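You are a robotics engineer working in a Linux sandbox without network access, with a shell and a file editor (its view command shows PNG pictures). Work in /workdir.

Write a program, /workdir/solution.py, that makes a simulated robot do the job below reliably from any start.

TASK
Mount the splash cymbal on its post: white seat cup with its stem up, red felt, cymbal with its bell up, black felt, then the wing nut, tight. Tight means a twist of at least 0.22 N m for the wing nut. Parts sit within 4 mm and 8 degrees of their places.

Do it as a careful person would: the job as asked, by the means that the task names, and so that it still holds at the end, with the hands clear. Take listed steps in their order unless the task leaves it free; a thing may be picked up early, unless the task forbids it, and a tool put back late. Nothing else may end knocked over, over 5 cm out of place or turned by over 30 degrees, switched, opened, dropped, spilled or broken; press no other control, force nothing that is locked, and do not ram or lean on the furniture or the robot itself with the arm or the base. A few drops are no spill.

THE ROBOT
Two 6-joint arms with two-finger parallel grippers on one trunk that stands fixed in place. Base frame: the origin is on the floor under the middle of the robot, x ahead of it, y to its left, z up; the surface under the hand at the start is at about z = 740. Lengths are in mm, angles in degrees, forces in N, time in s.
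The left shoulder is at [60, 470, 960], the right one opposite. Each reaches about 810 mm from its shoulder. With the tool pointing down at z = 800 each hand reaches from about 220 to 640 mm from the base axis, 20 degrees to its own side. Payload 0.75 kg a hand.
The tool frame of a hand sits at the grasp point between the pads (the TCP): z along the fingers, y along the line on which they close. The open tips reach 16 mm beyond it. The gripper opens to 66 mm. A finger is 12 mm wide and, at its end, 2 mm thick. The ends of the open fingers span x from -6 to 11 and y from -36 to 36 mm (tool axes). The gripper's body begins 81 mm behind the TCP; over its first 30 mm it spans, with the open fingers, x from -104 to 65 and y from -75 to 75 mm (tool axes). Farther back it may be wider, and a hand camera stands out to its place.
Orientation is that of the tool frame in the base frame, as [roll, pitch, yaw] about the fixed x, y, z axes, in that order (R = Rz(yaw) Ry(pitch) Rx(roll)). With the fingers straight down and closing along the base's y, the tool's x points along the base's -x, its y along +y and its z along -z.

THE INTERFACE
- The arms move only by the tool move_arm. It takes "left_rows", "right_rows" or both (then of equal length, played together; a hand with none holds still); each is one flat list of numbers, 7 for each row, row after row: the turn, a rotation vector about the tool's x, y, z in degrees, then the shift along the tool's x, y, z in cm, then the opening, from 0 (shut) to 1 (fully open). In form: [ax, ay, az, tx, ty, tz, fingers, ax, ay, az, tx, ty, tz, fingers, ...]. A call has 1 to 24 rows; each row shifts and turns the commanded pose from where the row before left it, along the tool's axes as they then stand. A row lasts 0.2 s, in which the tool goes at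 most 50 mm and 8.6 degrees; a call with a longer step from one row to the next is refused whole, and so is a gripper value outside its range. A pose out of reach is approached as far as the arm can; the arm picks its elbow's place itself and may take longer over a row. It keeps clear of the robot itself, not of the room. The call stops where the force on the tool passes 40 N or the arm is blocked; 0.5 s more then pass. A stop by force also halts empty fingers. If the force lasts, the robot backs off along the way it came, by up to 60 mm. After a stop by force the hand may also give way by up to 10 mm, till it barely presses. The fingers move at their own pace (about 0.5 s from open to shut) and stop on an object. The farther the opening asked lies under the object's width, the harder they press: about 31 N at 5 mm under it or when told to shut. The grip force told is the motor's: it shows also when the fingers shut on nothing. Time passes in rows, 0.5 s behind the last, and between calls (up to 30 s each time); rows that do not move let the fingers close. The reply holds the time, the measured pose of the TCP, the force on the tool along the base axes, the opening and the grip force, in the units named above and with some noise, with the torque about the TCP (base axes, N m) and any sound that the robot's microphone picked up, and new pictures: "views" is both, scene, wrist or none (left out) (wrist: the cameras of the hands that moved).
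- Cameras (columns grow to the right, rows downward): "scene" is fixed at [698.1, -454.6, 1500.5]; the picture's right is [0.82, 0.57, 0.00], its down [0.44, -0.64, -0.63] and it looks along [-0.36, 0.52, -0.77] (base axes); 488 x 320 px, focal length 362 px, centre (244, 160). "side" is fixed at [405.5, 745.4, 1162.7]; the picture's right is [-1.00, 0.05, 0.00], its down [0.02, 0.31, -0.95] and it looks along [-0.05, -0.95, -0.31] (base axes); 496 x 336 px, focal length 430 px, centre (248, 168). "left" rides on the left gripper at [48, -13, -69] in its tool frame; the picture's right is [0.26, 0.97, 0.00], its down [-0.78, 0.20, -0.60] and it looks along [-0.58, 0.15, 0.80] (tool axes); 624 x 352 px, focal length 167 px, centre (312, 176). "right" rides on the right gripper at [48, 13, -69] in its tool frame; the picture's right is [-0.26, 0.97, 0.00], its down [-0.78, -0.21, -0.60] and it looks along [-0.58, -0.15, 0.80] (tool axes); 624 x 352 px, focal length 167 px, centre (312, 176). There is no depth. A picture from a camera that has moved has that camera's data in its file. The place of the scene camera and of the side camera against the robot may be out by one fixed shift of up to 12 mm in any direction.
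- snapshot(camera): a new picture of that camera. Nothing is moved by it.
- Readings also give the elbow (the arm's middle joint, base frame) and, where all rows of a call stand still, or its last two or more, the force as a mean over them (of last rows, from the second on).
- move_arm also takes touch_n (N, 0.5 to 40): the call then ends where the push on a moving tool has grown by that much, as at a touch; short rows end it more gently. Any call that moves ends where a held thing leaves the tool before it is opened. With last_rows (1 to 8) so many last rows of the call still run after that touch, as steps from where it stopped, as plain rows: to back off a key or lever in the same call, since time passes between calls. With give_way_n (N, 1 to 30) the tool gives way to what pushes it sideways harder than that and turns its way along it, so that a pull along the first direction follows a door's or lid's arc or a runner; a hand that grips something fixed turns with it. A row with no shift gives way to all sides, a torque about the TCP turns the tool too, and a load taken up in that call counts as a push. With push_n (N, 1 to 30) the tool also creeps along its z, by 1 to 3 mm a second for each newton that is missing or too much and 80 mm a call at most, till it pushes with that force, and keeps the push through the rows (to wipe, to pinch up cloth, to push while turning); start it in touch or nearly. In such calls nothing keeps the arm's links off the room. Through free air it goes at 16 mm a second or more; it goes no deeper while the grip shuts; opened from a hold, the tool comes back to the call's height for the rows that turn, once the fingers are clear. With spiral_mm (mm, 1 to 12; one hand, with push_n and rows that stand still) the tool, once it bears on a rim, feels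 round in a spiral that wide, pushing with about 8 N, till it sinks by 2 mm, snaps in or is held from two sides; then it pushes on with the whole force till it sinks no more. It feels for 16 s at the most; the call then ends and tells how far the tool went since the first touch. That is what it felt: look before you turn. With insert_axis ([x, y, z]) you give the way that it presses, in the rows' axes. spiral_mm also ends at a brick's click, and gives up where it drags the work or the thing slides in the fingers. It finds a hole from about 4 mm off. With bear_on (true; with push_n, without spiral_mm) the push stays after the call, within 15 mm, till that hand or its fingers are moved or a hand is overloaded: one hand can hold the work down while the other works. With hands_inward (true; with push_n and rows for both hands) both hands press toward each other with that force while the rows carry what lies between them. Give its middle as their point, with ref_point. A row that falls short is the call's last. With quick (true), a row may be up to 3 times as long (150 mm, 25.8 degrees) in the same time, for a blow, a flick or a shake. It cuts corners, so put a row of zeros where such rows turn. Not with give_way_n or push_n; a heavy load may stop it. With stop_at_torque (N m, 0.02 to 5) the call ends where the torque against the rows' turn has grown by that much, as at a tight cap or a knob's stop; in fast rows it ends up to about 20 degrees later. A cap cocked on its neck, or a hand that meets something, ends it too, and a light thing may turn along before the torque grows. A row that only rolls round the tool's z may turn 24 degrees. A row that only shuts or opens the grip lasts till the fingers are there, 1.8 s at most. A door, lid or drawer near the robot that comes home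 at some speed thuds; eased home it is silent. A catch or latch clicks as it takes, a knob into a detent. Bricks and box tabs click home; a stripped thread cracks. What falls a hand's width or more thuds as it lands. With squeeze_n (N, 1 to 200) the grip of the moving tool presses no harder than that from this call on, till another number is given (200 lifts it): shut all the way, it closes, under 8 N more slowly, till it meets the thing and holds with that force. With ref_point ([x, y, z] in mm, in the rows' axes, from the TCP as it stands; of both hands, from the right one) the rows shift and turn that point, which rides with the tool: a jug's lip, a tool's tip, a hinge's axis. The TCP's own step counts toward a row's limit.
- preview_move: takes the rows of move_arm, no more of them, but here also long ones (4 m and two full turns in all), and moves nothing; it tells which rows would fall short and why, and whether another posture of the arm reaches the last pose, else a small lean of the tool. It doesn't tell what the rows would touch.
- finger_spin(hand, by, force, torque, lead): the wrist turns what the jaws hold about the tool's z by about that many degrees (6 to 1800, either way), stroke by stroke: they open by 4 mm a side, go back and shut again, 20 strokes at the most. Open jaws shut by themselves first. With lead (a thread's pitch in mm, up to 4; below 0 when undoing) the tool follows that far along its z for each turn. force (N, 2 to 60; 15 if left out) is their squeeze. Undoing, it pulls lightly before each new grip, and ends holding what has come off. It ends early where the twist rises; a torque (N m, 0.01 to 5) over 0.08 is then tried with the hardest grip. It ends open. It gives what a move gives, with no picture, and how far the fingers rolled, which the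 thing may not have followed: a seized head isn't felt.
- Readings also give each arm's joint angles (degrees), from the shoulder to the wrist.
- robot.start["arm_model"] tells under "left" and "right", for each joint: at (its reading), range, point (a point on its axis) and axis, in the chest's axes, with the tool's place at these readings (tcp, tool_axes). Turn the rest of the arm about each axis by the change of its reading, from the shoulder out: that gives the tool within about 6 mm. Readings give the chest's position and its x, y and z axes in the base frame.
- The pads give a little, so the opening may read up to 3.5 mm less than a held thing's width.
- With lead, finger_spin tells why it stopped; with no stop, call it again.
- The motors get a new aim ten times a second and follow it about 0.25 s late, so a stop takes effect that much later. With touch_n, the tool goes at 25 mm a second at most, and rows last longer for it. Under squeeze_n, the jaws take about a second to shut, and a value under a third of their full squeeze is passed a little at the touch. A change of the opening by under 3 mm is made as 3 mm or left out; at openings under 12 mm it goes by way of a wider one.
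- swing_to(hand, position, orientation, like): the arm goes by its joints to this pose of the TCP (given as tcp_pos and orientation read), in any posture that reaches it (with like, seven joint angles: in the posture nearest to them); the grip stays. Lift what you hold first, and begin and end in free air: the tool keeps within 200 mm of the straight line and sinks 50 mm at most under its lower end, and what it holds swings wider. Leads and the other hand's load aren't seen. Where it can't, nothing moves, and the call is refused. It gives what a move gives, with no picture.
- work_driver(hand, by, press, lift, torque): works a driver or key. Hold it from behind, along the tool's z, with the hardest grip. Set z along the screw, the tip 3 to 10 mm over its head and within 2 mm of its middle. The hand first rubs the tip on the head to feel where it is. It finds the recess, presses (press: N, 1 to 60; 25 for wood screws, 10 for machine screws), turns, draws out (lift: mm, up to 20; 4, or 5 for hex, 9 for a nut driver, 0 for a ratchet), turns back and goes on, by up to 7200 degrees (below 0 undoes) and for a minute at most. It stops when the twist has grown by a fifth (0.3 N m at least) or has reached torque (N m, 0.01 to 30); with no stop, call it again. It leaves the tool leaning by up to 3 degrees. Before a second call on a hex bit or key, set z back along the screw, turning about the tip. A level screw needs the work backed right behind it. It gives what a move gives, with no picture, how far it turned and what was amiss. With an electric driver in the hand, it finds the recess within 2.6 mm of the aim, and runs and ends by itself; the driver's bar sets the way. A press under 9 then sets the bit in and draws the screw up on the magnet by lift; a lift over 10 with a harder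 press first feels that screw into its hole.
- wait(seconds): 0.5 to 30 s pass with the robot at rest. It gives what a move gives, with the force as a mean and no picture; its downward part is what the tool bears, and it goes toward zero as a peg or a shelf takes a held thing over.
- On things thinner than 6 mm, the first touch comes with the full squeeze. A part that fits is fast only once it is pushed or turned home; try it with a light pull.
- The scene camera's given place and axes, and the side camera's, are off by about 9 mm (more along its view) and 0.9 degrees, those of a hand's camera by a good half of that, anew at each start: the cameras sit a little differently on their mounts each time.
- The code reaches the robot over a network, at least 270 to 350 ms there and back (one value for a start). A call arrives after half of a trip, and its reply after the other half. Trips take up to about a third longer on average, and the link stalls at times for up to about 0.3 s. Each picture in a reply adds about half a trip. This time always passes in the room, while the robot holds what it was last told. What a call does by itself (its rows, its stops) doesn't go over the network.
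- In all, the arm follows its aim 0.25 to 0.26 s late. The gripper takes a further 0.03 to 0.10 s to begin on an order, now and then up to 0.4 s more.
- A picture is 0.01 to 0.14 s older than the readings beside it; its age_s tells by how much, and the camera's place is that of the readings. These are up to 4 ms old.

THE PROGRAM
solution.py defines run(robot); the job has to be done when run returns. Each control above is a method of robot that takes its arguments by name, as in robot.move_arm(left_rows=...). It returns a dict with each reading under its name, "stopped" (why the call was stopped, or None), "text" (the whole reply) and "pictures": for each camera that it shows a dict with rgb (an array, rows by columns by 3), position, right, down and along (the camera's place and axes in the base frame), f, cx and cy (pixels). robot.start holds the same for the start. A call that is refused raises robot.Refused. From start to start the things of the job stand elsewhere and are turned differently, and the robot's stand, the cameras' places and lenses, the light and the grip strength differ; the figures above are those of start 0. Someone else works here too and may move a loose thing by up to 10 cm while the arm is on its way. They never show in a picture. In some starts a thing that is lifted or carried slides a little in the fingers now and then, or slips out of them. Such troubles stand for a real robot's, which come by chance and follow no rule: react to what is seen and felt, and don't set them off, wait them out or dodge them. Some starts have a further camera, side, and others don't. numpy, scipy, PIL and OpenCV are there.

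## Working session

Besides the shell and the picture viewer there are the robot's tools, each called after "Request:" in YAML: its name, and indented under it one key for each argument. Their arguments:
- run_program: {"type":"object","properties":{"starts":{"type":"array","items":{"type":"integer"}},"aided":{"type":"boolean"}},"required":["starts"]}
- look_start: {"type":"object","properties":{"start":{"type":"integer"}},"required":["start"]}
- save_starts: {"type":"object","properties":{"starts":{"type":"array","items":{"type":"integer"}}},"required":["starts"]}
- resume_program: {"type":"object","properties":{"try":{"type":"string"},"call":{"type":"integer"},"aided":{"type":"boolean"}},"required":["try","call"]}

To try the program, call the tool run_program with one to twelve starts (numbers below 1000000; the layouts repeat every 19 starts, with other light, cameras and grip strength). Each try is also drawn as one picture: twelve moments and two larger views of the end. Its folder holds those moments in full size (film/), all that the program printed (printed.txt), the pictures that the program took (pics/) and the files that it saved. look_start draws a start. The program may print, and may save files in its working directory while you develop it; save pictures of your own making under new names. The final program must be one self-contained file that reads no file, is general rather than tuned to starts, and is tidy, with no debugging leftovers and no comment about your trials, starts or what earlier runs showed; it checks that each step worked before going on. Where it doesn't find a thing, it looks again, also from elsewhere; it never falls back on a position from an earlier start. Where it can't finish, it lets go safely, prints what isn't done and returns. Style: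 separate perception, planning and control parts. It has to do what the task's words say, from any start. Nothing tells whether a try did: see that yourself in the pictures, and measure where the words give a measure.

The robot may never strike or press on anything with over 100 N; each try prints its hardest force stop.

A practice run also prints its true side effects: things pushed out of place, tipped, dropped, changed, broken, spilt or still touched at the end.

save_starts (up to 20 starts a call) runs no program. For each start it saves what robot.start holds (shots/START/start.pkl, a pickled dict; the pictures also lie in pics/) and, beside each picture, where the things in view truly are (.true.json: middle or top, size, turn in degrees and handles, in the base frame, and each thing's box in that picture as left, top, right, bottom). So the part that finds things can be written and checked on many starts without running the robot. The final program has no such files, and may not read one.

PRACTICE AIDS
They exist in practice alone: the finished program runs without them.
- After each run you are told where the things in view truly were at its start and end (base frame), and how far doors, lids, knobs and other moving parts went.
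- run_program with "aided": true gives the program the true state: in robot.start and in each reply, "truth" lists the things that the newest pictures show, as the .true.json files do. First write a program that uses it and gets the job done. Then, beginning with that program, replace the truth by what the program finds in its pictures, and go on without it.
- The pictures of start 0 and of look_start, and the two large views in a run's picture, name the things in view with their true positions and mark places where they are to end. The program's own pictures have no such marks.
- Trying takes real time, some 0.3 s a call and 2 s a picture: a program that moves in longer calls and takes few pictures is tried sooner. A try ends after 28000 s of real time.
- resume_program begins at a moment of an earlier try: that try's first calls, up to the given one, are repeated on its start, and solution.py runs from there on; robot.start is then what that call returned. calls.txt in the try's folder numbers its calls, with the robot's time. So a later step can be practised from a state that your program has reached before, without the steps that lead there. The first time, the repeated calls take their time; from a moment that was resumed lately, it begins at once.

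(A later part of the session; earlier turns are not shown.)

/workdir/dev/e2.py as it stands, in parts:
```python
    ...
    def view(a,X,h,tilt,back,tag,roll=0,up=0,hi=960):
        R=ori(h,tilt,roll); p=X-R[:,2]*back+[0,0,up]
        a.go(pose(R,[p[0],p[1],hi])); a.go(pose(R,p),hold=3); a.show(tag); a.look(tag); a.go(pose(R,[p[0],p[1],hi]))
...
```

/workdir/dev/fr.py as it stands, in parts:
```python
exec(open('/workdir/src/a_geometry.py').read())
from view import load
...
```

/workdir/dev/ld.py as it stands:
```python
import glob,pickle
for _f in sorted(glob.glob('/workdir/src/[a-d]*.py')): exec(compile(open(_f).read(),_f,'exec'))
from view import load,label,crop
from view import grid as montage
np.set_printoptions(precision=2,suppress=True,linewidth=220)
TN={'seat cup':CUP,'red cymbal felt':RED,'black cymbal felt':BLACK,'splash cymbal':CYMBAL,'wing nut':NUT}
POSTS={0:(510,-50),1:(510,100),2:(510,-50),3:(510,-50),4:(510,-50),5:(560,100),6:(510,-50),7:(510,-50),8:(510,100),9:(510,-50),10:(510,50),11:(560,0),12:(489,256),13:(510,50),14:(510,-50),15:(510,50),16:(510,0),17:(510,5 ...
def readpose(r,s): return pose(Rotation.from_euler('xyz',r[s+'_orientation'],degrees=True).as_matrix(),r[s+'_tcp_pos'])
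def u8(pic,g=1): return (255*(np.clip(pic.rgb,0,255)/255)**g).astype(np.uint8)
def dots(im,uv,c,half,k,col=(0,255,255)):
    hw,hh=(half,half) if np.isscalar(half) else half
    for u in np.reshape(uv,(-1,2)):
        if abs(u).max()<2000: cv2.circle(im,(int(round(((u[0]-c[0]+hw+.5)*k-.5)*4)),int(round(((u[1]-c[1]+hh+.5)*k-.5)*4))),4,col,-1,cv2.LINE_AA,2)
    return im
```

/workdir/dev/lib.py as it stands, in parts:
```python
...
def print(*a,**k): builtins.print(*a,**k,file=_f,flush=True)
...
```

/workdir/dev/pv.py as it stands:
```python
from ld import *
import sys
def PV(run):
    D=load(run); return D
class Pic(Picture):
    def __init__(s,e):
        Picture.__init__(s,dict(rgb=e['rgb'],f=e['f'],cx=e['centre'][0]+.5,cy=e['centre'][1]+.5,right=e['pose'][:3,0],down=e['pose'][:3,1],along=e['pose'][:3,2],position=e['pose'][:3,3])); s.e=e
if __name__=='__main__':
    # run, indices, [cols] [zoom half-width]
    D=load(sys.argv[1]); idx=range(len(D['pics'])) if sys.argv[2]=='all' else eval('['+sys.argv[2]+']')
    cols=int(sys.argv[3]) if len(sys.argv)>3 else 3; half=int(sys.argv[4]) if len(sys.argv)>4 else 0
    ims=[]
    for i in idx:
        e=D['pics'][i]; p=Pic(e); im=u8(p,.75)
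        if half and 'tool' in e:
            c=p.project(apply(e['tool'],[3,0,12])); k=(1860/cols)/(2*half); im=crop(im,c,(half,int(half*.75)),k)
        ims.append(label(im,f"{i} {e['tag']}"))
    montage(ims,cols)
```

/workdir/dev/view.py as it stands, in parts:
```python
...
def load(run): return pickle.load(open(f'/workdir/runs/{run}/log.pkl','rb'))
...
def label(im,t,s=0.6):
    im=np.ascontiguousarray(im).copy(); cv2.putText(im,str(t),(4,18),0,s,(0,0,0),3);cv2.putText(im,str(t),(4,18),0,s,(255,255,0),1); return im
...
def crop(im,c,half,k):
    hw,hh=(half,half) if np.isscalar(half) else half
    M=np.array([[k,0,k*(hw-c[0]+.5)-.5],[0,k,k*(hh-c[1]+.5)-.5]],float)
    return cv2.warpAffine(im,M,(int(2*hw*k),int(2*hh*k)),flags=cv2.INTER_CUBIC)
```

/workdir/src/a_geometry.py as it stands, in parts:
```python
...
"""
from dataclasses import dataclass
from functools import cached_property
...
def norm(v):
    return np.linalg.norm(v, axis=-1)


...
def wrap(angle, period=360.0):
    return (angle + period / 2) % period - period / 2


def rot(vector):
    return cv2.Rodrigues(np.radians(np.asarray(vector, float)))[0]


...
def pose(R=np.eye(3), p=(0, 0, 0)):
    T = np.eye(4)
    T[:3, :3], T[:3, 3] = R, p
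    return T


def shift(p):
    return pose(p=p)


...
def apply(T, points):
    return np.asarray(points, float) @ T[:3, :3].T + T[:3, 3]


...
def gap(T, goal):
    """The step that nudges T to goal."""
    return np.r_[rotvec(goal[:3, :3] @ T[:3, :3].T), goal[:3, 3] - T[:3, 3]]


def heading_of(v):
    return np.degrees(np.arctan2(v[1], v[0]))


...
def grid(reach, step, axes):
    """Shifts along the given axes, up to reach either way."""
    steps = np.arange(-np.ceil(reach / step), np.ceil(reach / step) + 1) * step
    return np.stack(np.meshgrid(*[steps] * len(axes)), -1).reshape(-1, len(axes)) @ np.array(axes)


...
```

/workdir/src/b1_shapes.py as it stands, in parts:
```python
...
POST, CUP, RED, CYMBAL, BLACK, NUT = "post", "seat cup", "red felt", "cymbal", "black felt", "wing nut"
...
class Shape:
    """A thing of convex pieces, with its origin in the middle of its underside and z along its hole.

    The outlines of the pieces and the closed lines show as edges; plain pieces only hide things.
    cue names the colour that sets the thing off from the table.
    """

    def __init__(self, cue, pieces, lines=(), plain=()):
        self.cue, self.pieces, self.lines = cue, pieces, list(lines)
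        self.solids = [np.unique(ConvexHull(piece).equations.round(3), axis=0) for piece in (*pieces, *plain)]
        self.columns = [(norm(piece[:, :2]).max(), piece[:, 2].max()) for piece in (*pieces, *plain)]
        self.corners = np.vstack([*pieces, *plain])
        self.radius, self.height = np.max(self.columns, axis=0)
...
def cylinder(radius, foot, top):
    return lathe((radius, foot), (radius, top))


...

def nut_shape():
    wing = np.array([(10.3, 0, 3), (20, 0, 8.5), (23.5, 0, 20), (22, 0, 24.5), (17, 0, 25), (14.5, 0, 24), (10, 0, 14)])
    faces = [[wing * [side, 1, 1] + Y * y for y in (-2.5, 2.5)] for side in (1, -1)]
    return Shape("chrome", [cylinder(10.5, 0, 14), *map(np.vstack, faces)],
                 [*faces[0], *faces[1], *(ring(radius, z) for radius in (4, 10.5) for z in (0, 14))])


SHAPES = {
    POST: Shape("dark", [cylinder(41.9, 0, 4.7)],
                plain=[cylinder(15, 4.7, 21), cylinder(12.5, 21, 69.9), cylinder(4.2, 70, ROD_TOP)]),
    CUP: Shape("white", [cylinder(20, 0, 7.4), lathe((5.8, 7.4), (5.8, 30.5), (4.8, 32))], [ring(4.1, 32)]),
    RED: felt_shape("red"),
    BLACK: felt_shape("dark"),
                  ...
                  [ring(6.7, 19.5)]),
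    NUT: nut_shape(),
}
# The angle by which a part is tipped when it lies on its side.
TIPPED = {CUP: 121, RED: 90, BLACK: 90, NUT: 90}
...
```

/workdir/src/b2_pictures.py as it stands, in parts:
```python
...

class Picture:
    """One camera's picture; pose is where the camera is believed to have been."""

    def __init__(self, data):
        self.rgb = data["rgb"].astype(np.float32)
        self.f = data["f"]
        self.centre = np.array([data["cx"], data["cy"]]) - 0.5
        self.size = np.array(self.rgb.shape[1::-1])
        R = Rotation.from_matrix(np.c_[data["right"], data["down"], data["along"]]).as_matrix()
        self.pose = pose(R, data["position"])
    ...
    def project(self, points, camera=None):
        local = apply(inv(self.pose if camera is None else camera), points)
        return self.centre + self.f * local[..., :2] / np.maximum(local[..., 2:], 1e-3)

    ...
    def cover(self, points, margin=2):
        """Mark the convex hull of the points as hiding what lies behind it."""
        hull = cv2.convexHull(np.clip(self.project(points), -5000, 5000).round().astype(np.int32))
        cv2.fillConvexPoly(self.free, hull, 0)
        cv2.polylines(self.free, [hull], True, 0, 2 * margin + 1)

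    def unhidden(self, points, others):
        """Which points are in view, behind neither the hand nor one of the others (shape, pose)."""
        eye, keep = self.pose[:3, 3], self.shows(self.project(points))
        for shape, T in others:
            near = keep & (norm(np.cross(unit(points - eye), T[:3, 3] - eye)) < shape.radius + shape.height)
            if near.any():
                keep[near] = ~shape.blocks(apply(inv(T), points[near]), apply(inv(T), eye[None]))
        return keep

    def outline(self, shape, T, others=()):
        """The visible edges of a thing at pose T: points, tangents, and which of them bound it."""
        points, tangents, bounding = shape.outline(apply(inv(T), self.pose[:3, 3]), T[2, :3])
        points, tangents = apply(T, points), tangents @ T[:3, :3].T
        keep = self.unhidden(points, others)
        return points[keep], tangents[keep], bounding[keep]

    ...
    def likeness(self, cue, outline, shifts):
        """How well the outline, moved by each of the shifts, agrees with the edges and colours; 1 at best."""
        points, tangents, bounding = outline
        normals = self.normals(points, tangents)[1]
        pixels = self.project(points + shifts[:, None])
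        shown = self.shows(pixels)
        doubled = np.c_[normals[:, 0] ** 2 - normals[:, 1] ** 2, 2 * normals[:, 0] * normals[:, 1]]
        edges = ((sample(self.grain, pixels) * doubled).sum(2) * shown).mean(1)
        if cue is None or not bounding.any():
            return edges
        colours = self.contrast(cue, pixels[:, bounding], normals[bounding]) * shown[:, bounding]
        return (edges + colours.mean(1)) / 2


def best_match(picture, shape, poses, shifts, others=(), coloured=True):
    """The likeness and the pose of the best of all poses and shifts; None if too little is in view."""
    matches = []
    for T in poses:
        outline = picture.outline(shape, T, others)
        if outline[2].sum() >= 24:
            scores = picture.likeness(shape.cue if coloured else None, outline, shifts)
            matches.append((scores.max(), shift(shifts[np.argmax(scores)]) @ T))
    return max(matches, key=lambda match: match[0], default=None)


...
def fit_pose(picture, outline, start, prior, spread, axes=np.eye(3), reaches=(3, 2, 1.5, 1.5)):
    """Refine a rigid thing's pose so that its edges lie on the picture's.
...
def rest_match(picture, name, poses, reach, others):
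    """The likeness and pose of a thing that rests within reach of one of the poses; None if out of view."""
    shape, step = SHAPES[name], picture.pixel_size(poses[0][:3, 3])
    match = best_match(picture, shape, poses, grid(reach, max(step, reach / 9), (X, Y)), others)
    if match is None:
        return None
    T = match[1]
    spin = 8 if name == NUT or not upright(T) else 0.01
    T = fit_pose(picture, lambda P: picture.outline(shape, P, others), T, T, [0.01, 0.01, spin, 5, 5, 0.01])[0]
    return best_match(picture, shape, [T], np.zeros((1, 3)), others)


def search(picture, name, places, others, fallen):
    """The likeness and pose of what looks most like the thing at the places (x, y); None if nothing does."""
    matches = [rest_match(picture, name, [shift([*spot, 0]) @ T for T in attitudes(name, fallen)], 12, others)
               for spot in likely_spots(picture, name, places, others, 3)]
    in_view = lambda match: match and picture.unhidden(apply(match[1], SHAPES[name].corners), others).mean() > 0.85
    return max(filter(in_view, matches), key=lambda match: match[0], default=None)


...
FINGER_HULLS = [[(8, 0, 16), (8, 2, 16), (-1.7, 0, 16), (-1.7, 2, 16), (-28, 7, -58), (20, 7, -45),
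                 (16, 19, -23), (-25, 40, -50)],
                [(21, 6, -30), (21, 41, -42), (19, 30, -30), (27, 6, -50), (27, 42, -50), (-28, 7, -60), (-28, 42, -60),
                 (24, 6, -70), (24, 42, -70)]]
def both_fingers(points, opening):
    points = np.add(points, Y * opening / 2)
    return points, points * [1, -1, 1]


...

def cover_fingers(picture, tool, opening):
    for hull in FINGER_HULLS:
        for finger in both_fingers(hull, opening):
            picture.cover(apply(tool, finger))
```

View /workdir/v/a.png

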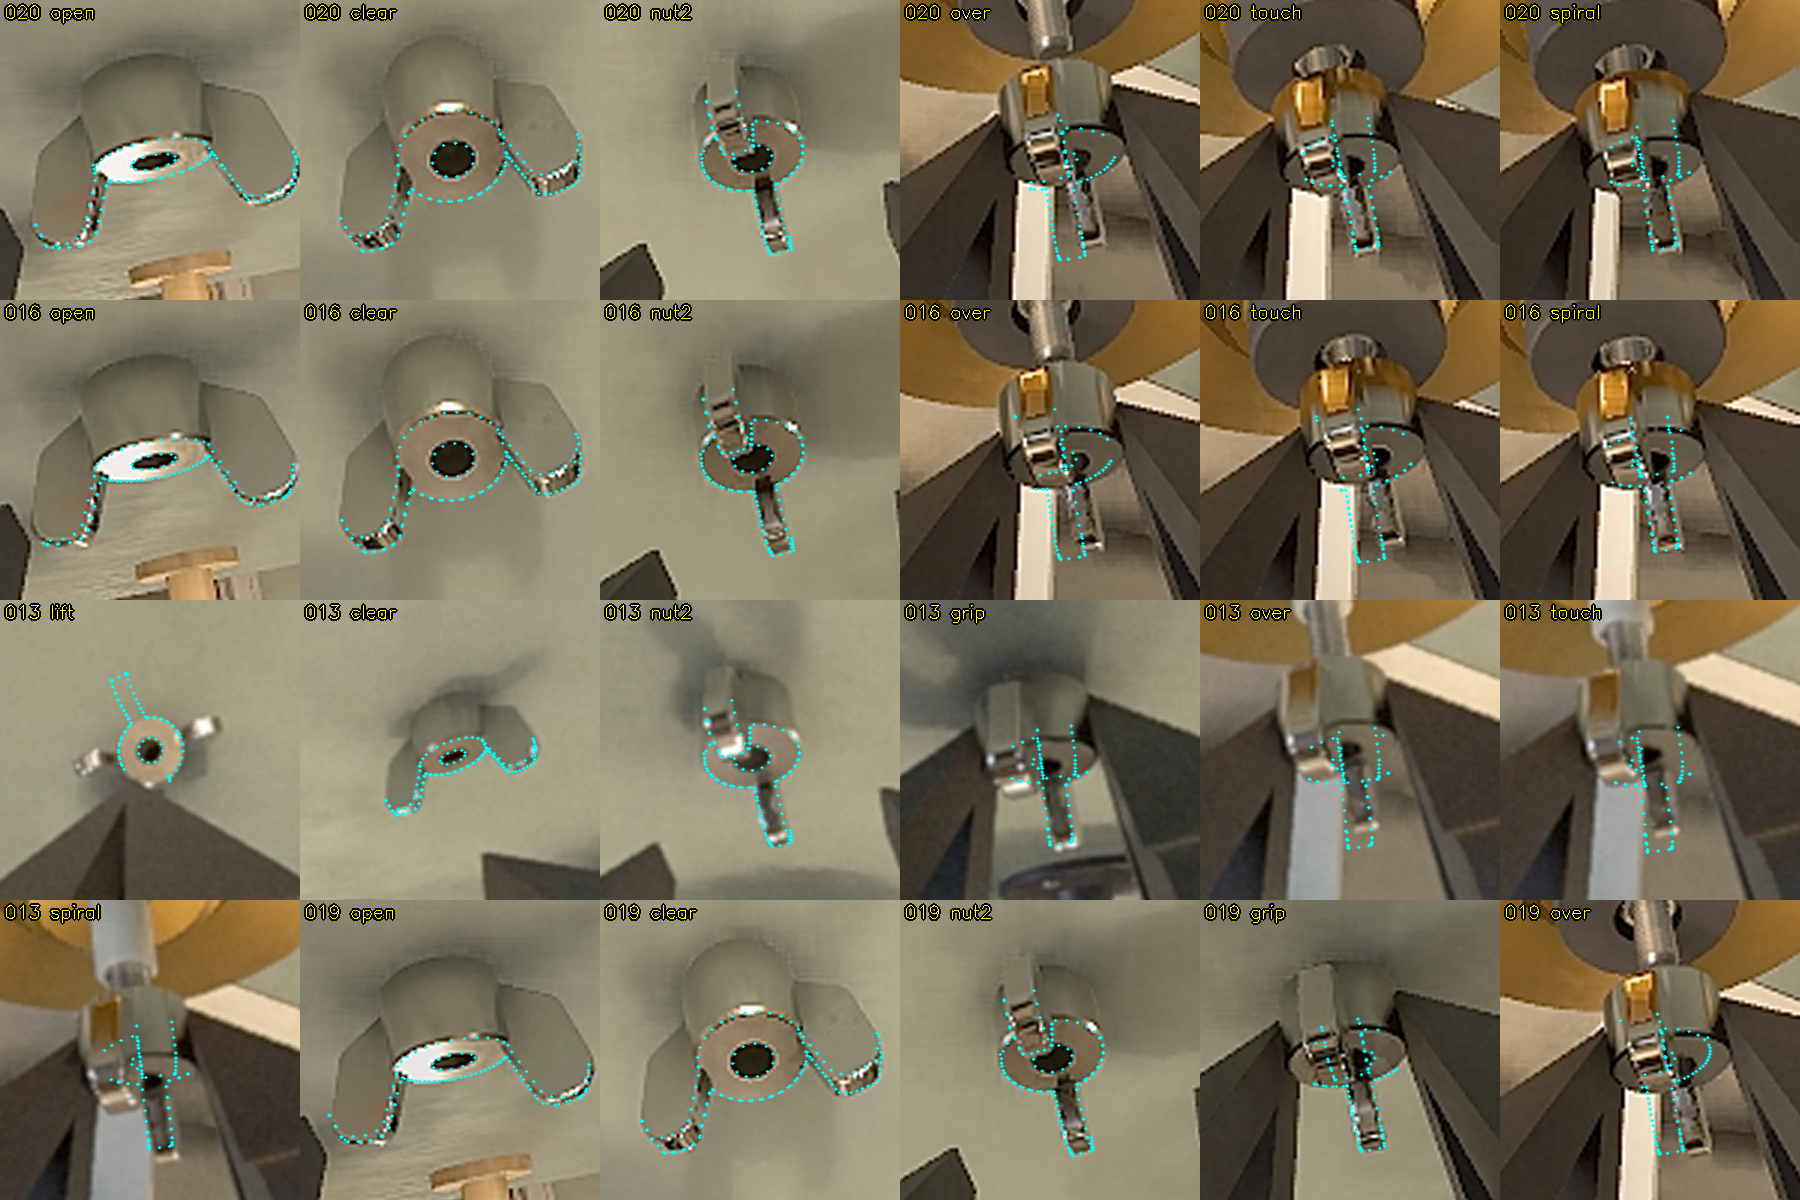

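```bash
cd /workdir; python - <<'EOF'
s=open('src/b1_shapes.py').read()
s=s.replace('def nut_shape():','def nut_shape(cue):').replace('return Shape("chrome", [cylinder(10.5','return Shape(cue, [cylinder(10.5').replace('NUT: nut_shape(),','NUT: nut_shape("chrome"),')
s=s.replace('''# The angle by which a part''','''NUT_FROM_NEAR = nut_shape(None)
# The angle by which a part''')
s=s.replace('cue names the colour that sets the thing off from the table.','cue names the colour that sets the thing off from the table; without one, edges alone count.')
open('src/b1_shapes.py','w').write(s)
s=open('src/b2_pictures.py').read()
s=s.replace('''class Picture:
    """One camera''','''Outline = namedtuple("Outline", "points tangents bounding share")
Match = namedtuple("Match", "score pose")


class Picture:
    """One camera''')
s=s.replace('''        """The visible edges of a thing at pose T: points, tangents, and which of them bound it."""''','''        """The edges of a thing at pose T that are in view, and their share of all that face the camera."""''')
s=s.replace("return points[keep], tangents[keep], bounding[keep]","return Outline(points[keep], tangents[keep], bounding[keep], keep.mean() if len(keep) else 0.0)")
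s=s.replace("points, tangents, bounding = outline\n","points, tangents, bounding, _ = outline\n")
s=s.replace('''def best_match(picture, shape, poses, shifts, others=(), coloured=True):
    """The likeness and the pose of the best of all poses and shifts; None if too little is in view."""
    matches = []
    for T in poses:
        outline = picture.outline(shape, T, others)
        if outline[2].sum() >= 24:
            scores = picture.likeness(shape.cue if coloured else None, outline, shifts)
            matches.append((scores.max(), shift(shifts[np.argmax(scores)]) @ T))
    return max(matches, key=lambda match: match[0], default=None)
''','''def best_of(matches):
    return max(filter(None, matches), key=lambda match: match.score, default=None)


def best_match(picture, shape, poses, shifts, others=()):
    """The best match among all poses and shifts; None if too little is in view."""
    matches = []
    for T in poses:
        outline = picture.outline(shape, T, others)
        if len(outline.points) >= 24 and outline.share > 0.3:
            scores = picture.likeness(shape.cue, outline, shifts) * np.sqrt(outline.share)
            matches.append(Match(scores.max(), shift(shifts[np.argmax(scores)]) @ T))
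    return best_of(matches)
''')
s=s.replace("T = match[1]","T = match.pose")
s=s.replace('''    in_view = lambda match: match and picture.unhidden(apply(match[1], SHAPES[name].corners), others).mean() > 0.85
    return max(filter(in_view, matches), key=lambda match: match[0], default=None)
''','''    return best_of(match for match in matches if match and picture.outline(SHAPES[name], match.pose, others).share > 0.85)
''')
s=s.replace('''def cover_fingers(picture, tool, opening):
    for hull in FINGER_HULLS:
        for finger in both_fingers(hull, opening):
            picture.cover(apply(tool, finger))
''','''def finger_shape(opening):
    return Shape(None, [finger for hull in FINGER_HULLS for finger in both_fingers(hull, opening)])


def cover_fingers(picture, tool, opening):
    for finger in finger_shape(opening).pieces:
        picture.cover(apply(tool, finger))
''')
s=s.replace("< shape.radius + shape.height)","< norm(shape.corners).max())")
open('src/b2_pictures.py','w').write(s)
s=open('src/a_geometry.py').read()
s=s.replace("from dataclasses import dataclass","from collections import namedtuple\nfrom dataclasses import dataclass")
open('src/a_geometry.py','w').write(s)
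EOF
cd dev; cat > t7.py <<'EOF'
from pv import *
ims=[]
for r in ('020_start29','016_start29','013_start10','019_start29','021_start29','018_start29'):
    D=load(r); seen={}
    for i,e in enumerate(D['pics']):
        if 'tool' not in e or NUT not in e['truth']: continue
        t=e['truth'][NUT]; key=(e['tag'],t['centre'][2]>800)
        if t['tilt']>20 or e['tag'] not in ('clear','nut2','lift','over','touch','open','o','end') or seen.get(key,0)>(e['tag']=='o')*2: continue
        seen[key]=seen.get(key,0)+1
        p=Pic(e); others=[(finger_shape(e['opening']+1),e['tool'])]; out=[]
        T=pose(rot(Z*t['yaw']),np.array(t['centre'])-12.5*Z)
        for S in (SHAPES[NUT],NUT_FROM_NEAR):
            m=best_match(p,S,[pose(rot(Z*a),T[:3,3]) for a in range(0,180,6)],grid(3,1,(X,Y,Z)),others)
            if not m: out.append('none'); continue
            T2,sh=fit_pose(p,lambda P:p.outline(S,P,others),m[1],m[1],[.5,.5,8,2,2,2]); g=gap(T,T2); 
            out.append('| %.2f %.2f %3.0f %s'%(m[0],sh,wrap(heading_of(T2[:3,0])-t['yaw'],180),g[3:].round(1)))
        print(r[:3],i,e['tag'],int(e['opening']),*out)
        c=p.project(apply(T2,[0,0,12])); half=50; k=115/half; im=crop(u8(p,.7),c,(half,half),k); dots(im,p.project(p.outline(S,T2,others)[0]),c,half,k)
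        if t['centre'][2]>800: ims.append(label(im,f"{r[:3]} {e['tag']}"))
montage(ims[:32],8)
EOF
python t7.py
```

```text
020 59 open 63 | 0.48 0.73 -11 [-0.3  2.5 -0.6] | 0.55 0.68   1 [0.  0.4 0.1]
020 60 clear 63 | 0.52 0.57   1 [-0.   1.2 -0.5] | 0.48 0.60   1 [0.1 0.2 0.1]
020 61 nut2 44 | 0.71 0.83   1 [ 1.2 -0.5 -0.9] | 0.48 0.75   0 [ 0.1 -0.7 -0.1]
020 63 lift 20 | 0.39 0.76 -84 [ 1.  -0.1 -0.5] | 0.47 0.71  83 [-0.2 -0.3  0.1]
020 64 over 20 | 0.33 0.49  29 [-2.9 -1.8  1. ] | 0.49 0.67   0 [-0.4  1.1 -0.6]
020 65 touch 20 | 0.32 0.75 -87 [ 1.4  1.9 -0.5] | 0.49 0.69   0 [0.3 0.7 0.2]
020 67 open 66 | 0.36 0.59 -20 [-1.9 -0.8  1.1] | 0.43 0.57 -19 [-0.6  0.5  0.5]
020 68 end 25 | 0.56 0.47   9 [-3.2  0.1 -3.7] | 0.49 0.57  -0 [0.  1.1 1.5]
020 94 clear 66 | 0.61 0.59   0 [-1.2 -1.4  3.9] | 0.48 0.66   0 [-0.8 -1.6  3.1]
016 59 open 63 | 0.46 0.71  -9 [-0.3  2.  -0.4] | 0.55 0.72   1 [-0.3  0.3 -0. ]
016 60 clear 63 | 0.55 0.64   1 [-0.1  1.8 -1.1] | 0.51 0.64   0 [-0.1  0.1  0.1]
016 61 nut2 44 | 0.76 0.77   1 [ 0.3 -0.5 -0.5] | 0.51 0.75   0 [-0.5 -0.7  0. ]
016 63 lift 20 | 0.40 0.70   0 [ 1.5  0.2 -0.6] | 0.46 0.69   1 [-0.5 -0.1  0.4]
016 64 over 20 | 0.35 0.57 -70 [-1.2 -0.7  1. ] | 0.49 0.64  -0 [0.3 0.6 0.1]
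016 65 touch 20 | 0.32 0.58 -71 [-2.4 -1.5  1.6] | 0.43 0.67  -0 [ 0.6  1.4 -0.4]
016 67 open 66 | 0.33 0.56 -16 [-1.1 -0.4  0.9] | 0.52 0.65   0 [-0.6  0.   0.7]
016 68 end 30 | 0.48 0.58  34 [ 0.6  0.2 -2.5] | 0.46 0.76  -0 [ 0.9 -0.1 -3.5]
016 77 clear 66 | 0.55 0.76   1 [ 0.4  0.9 -0.3] | 0.34 0.73   1 [ 0.8  0.8 -0.9]
013 46 lift 0 | 0.55 0.76   1 [-1.   0.7 -3.3] | 0.34 0.49  23 [-1.3  0.8 -3.4]
013 49 open 63 | 0.35 0.90  82 [-3.5 -1.7  0.5] | 0.46 0.75   3 [-1.3  1.4 -0.3]
013 50 clear 63 | 0.39 0.37 -83 [-1.6  3.1 -1.4] | 0.52 0.76  -0 [-1.2  0.8 -0.4]
013 51 nut2 44 | 0.53 0.76  -0 [ 1.1  0.7 -1.8] | 0.48 0.69  -0 [-0.2  0.4 -0.9]
013 53 lift 20 | 0.37 0.50  -6 [-1.9  2.7  0.2] | 0.42 0.63  84 [0.7 1.2 1.1]
013 54 over 20 | 0.36 0.48  -1 [ 0.3  0.4 -0.2] | 0.38 0.60  -0 [ 1.1  1.6 -0.4]
013 55 touch 20 | 0.35 0.40 -55 [ 3.7 -0.3 -0.5] | 0.35 0.56  -0 [ 0.1  2.3 -0.2]
013 57 open 34 | 0.32 0.35 -10 [-0.8  3.5  3. ] | 0.40 0.60  -0 [ 1.3  2.5 -0.6]
013 59 end 33 | 0.58 0.59  -0 [ 0.8  1.  -1.8] | 0.50 0.57   1 [ 1.3  0.2 -3.4]
013 70 clear 66 | 0.70 0.60  -0 [-0.4  2.3  0.3] | 0.40 0.70  -1 [ 0.8  3.1 -5. ]
019 55 open 63 | 0.43 0.69 -11 [-0.6  2.6 -0.5] | 0.54 0.72   0 [-0.5  0.1  0.3]
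019 56 clear 63 | 0.51 0.72   1 [-0.4  0.9 -0.4] | 0.45 0.68   1 [-0.3  0.4 -0. ]
019 57 nut2 44 | 0.76 0.79   1 [ 0.7 -0.9 -0.7] | 0.53 0.72   0 [-0.3 -1.1  0.1]
019 59 lift 20 | 0.41 0.75 -85 [ 0.8  0.  -0. ] | 0.48 0.62  -0 [-0.3 -0.3  0.5]
019 60 over 20 | 0.36 0.57 -43 [ 4.3 -2.8 -1.3] | 0.49 0.68   0 [ 0.6  2.4 -0.6]
019 61 touch 20 | 0.33 0.70 -79 [-0.2  0.9 -0.3] | 0.47 0.65   0 [ 0.3  1.1 -0.6]
019 63 open 66 | 0.30 0.76  -1 [0.  0.8 0.2] | 0.51 0.68  -1 [0.  0.7 0.2]
019 64 end 25 | 0.62 0.58   6 [-1.1  0.1 -0.5] | 0.44 0.58   0 [-0.1  0.4  1. ]
019 100 clear 66 | 0.63 0.55  -0 [ 0.9 -2.4 -0.3] | 0.44 0.55   2 [ 4.2 -4.1 -6.4]
021 55 open 64 | 0.38 0.76 -12 [-0.1  2.3 -0.4] | 0.55 0.74  -0 [-0.3  0.2  0.2]
021 56 clear 64 | 0.54 0.63   0 [ 0.2  1.3 -0.6] | 0.44 0.60   0 [0.2 0.4 0. ]
021 57 nut2 45 | 0.71 0.82  -0 [ 1.1 -0.9 -1.3] | 0.50 0.73  -0 [ 0.3 -1.2 -0.8]
021 59 lift 20 | 0.40 0.69 -86 [ 1.9  0.7 -0.3] | 0.44 0.75  87 [0.  0.4 0.6]
021 60 over 20 | 0.35 0.64 -86 [ 1.4  1.9 -0.6] | 0.43 0.56 -89 [ 1.5  2.7 -1.2]
021 61 touch 20 | 0.28 0.56 -75 [ 0.6  1.4 -0.9] | 0.44 0.58   0 [ 1.1  2.5 -1.8]
021 63 open 66 | 0.31 0.28  20 [ 2.3 -2.2 -2.8] | 0.16 0.26  -3 [-0.4  0.2 -0.6]
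021 64 end 24 | 0.57 0.63  -2 [0.5 0.7 0.4] | 0.50 0.58  -3 [0.5 0.7 0.5]
021 76 o 65 | 0.47 0.45  -7 [-1.3  0.   1.5] | 0.42 0.48  -6 [ 1.7  3.  -2.8]
021 101 o 65 | 0.53 0.35 -44 [ 1.6  0.7 -1.2] | 0.40 0.40   3 [ 1.6  0.4 -2.1]
021 126 o 66 | 0.56 0.32 -45 [ 0.4  0.9 -0.6] | 0.37 0.37   7 [-0.5  0.3 -0.2]
021 176 clear 66 | 0.44 0.61   7 [ 2.5 -0.3 -2.9] | 0.36 0.46   0 [ 1.1  0.7 -2.4]
018 55 open 63 | 0.41 0.68  -8 [-0.1  1.7 -0.6] | 0.55 0.66  -0 [-0.3 -0.1 -0.1]
018 56 clear 63 | 0.52 0.70   1 [-0.2  0.2 -0.5] | 0.50 0.69  -0 [-0.1 -0.5  0. ]
018 57 nut2 44 | 0.67 0.72  -0 [ 1.3 -1.2 -1.4] | 0.41 0.54   1 [ 0.  -1.4 -0.6]
018 59 lift 20 | 0.43 0.72 -85 [1.8 0.5 0. ] | 0.49 0.58 -16 [0.3 0.4 0.7]
018 60 over 20 | 0.34 0.65 -71 [-1.7 -0.6  0.9] | 0.48 0.59  -0 [-0.1  1.  -0. ]
018 61 touch 20 | 0.33 0.67 -73 [-1.  -0.2  0.7] | 0.40 0.58  -0 [-0.1  0.8  0.1]
018 63 open 66 | 0.31 0.61   1 [ 1.1  1.2 -0.3] | 0.48 0.71   0 [-0.3 -0.2  0.5]
018 64 end 25 | 0.63 0.60   1 [ 0.8 -0.8 -0.8] | 0.44 0.61   1 [ 0.4 -0.9 -0.6]
018 155 clear 65 | 0.59 0.71   1 [-0.7 -0.6  1.2] | 0.44 0.52  -1 [-1.3 -0.4  1.6]
```

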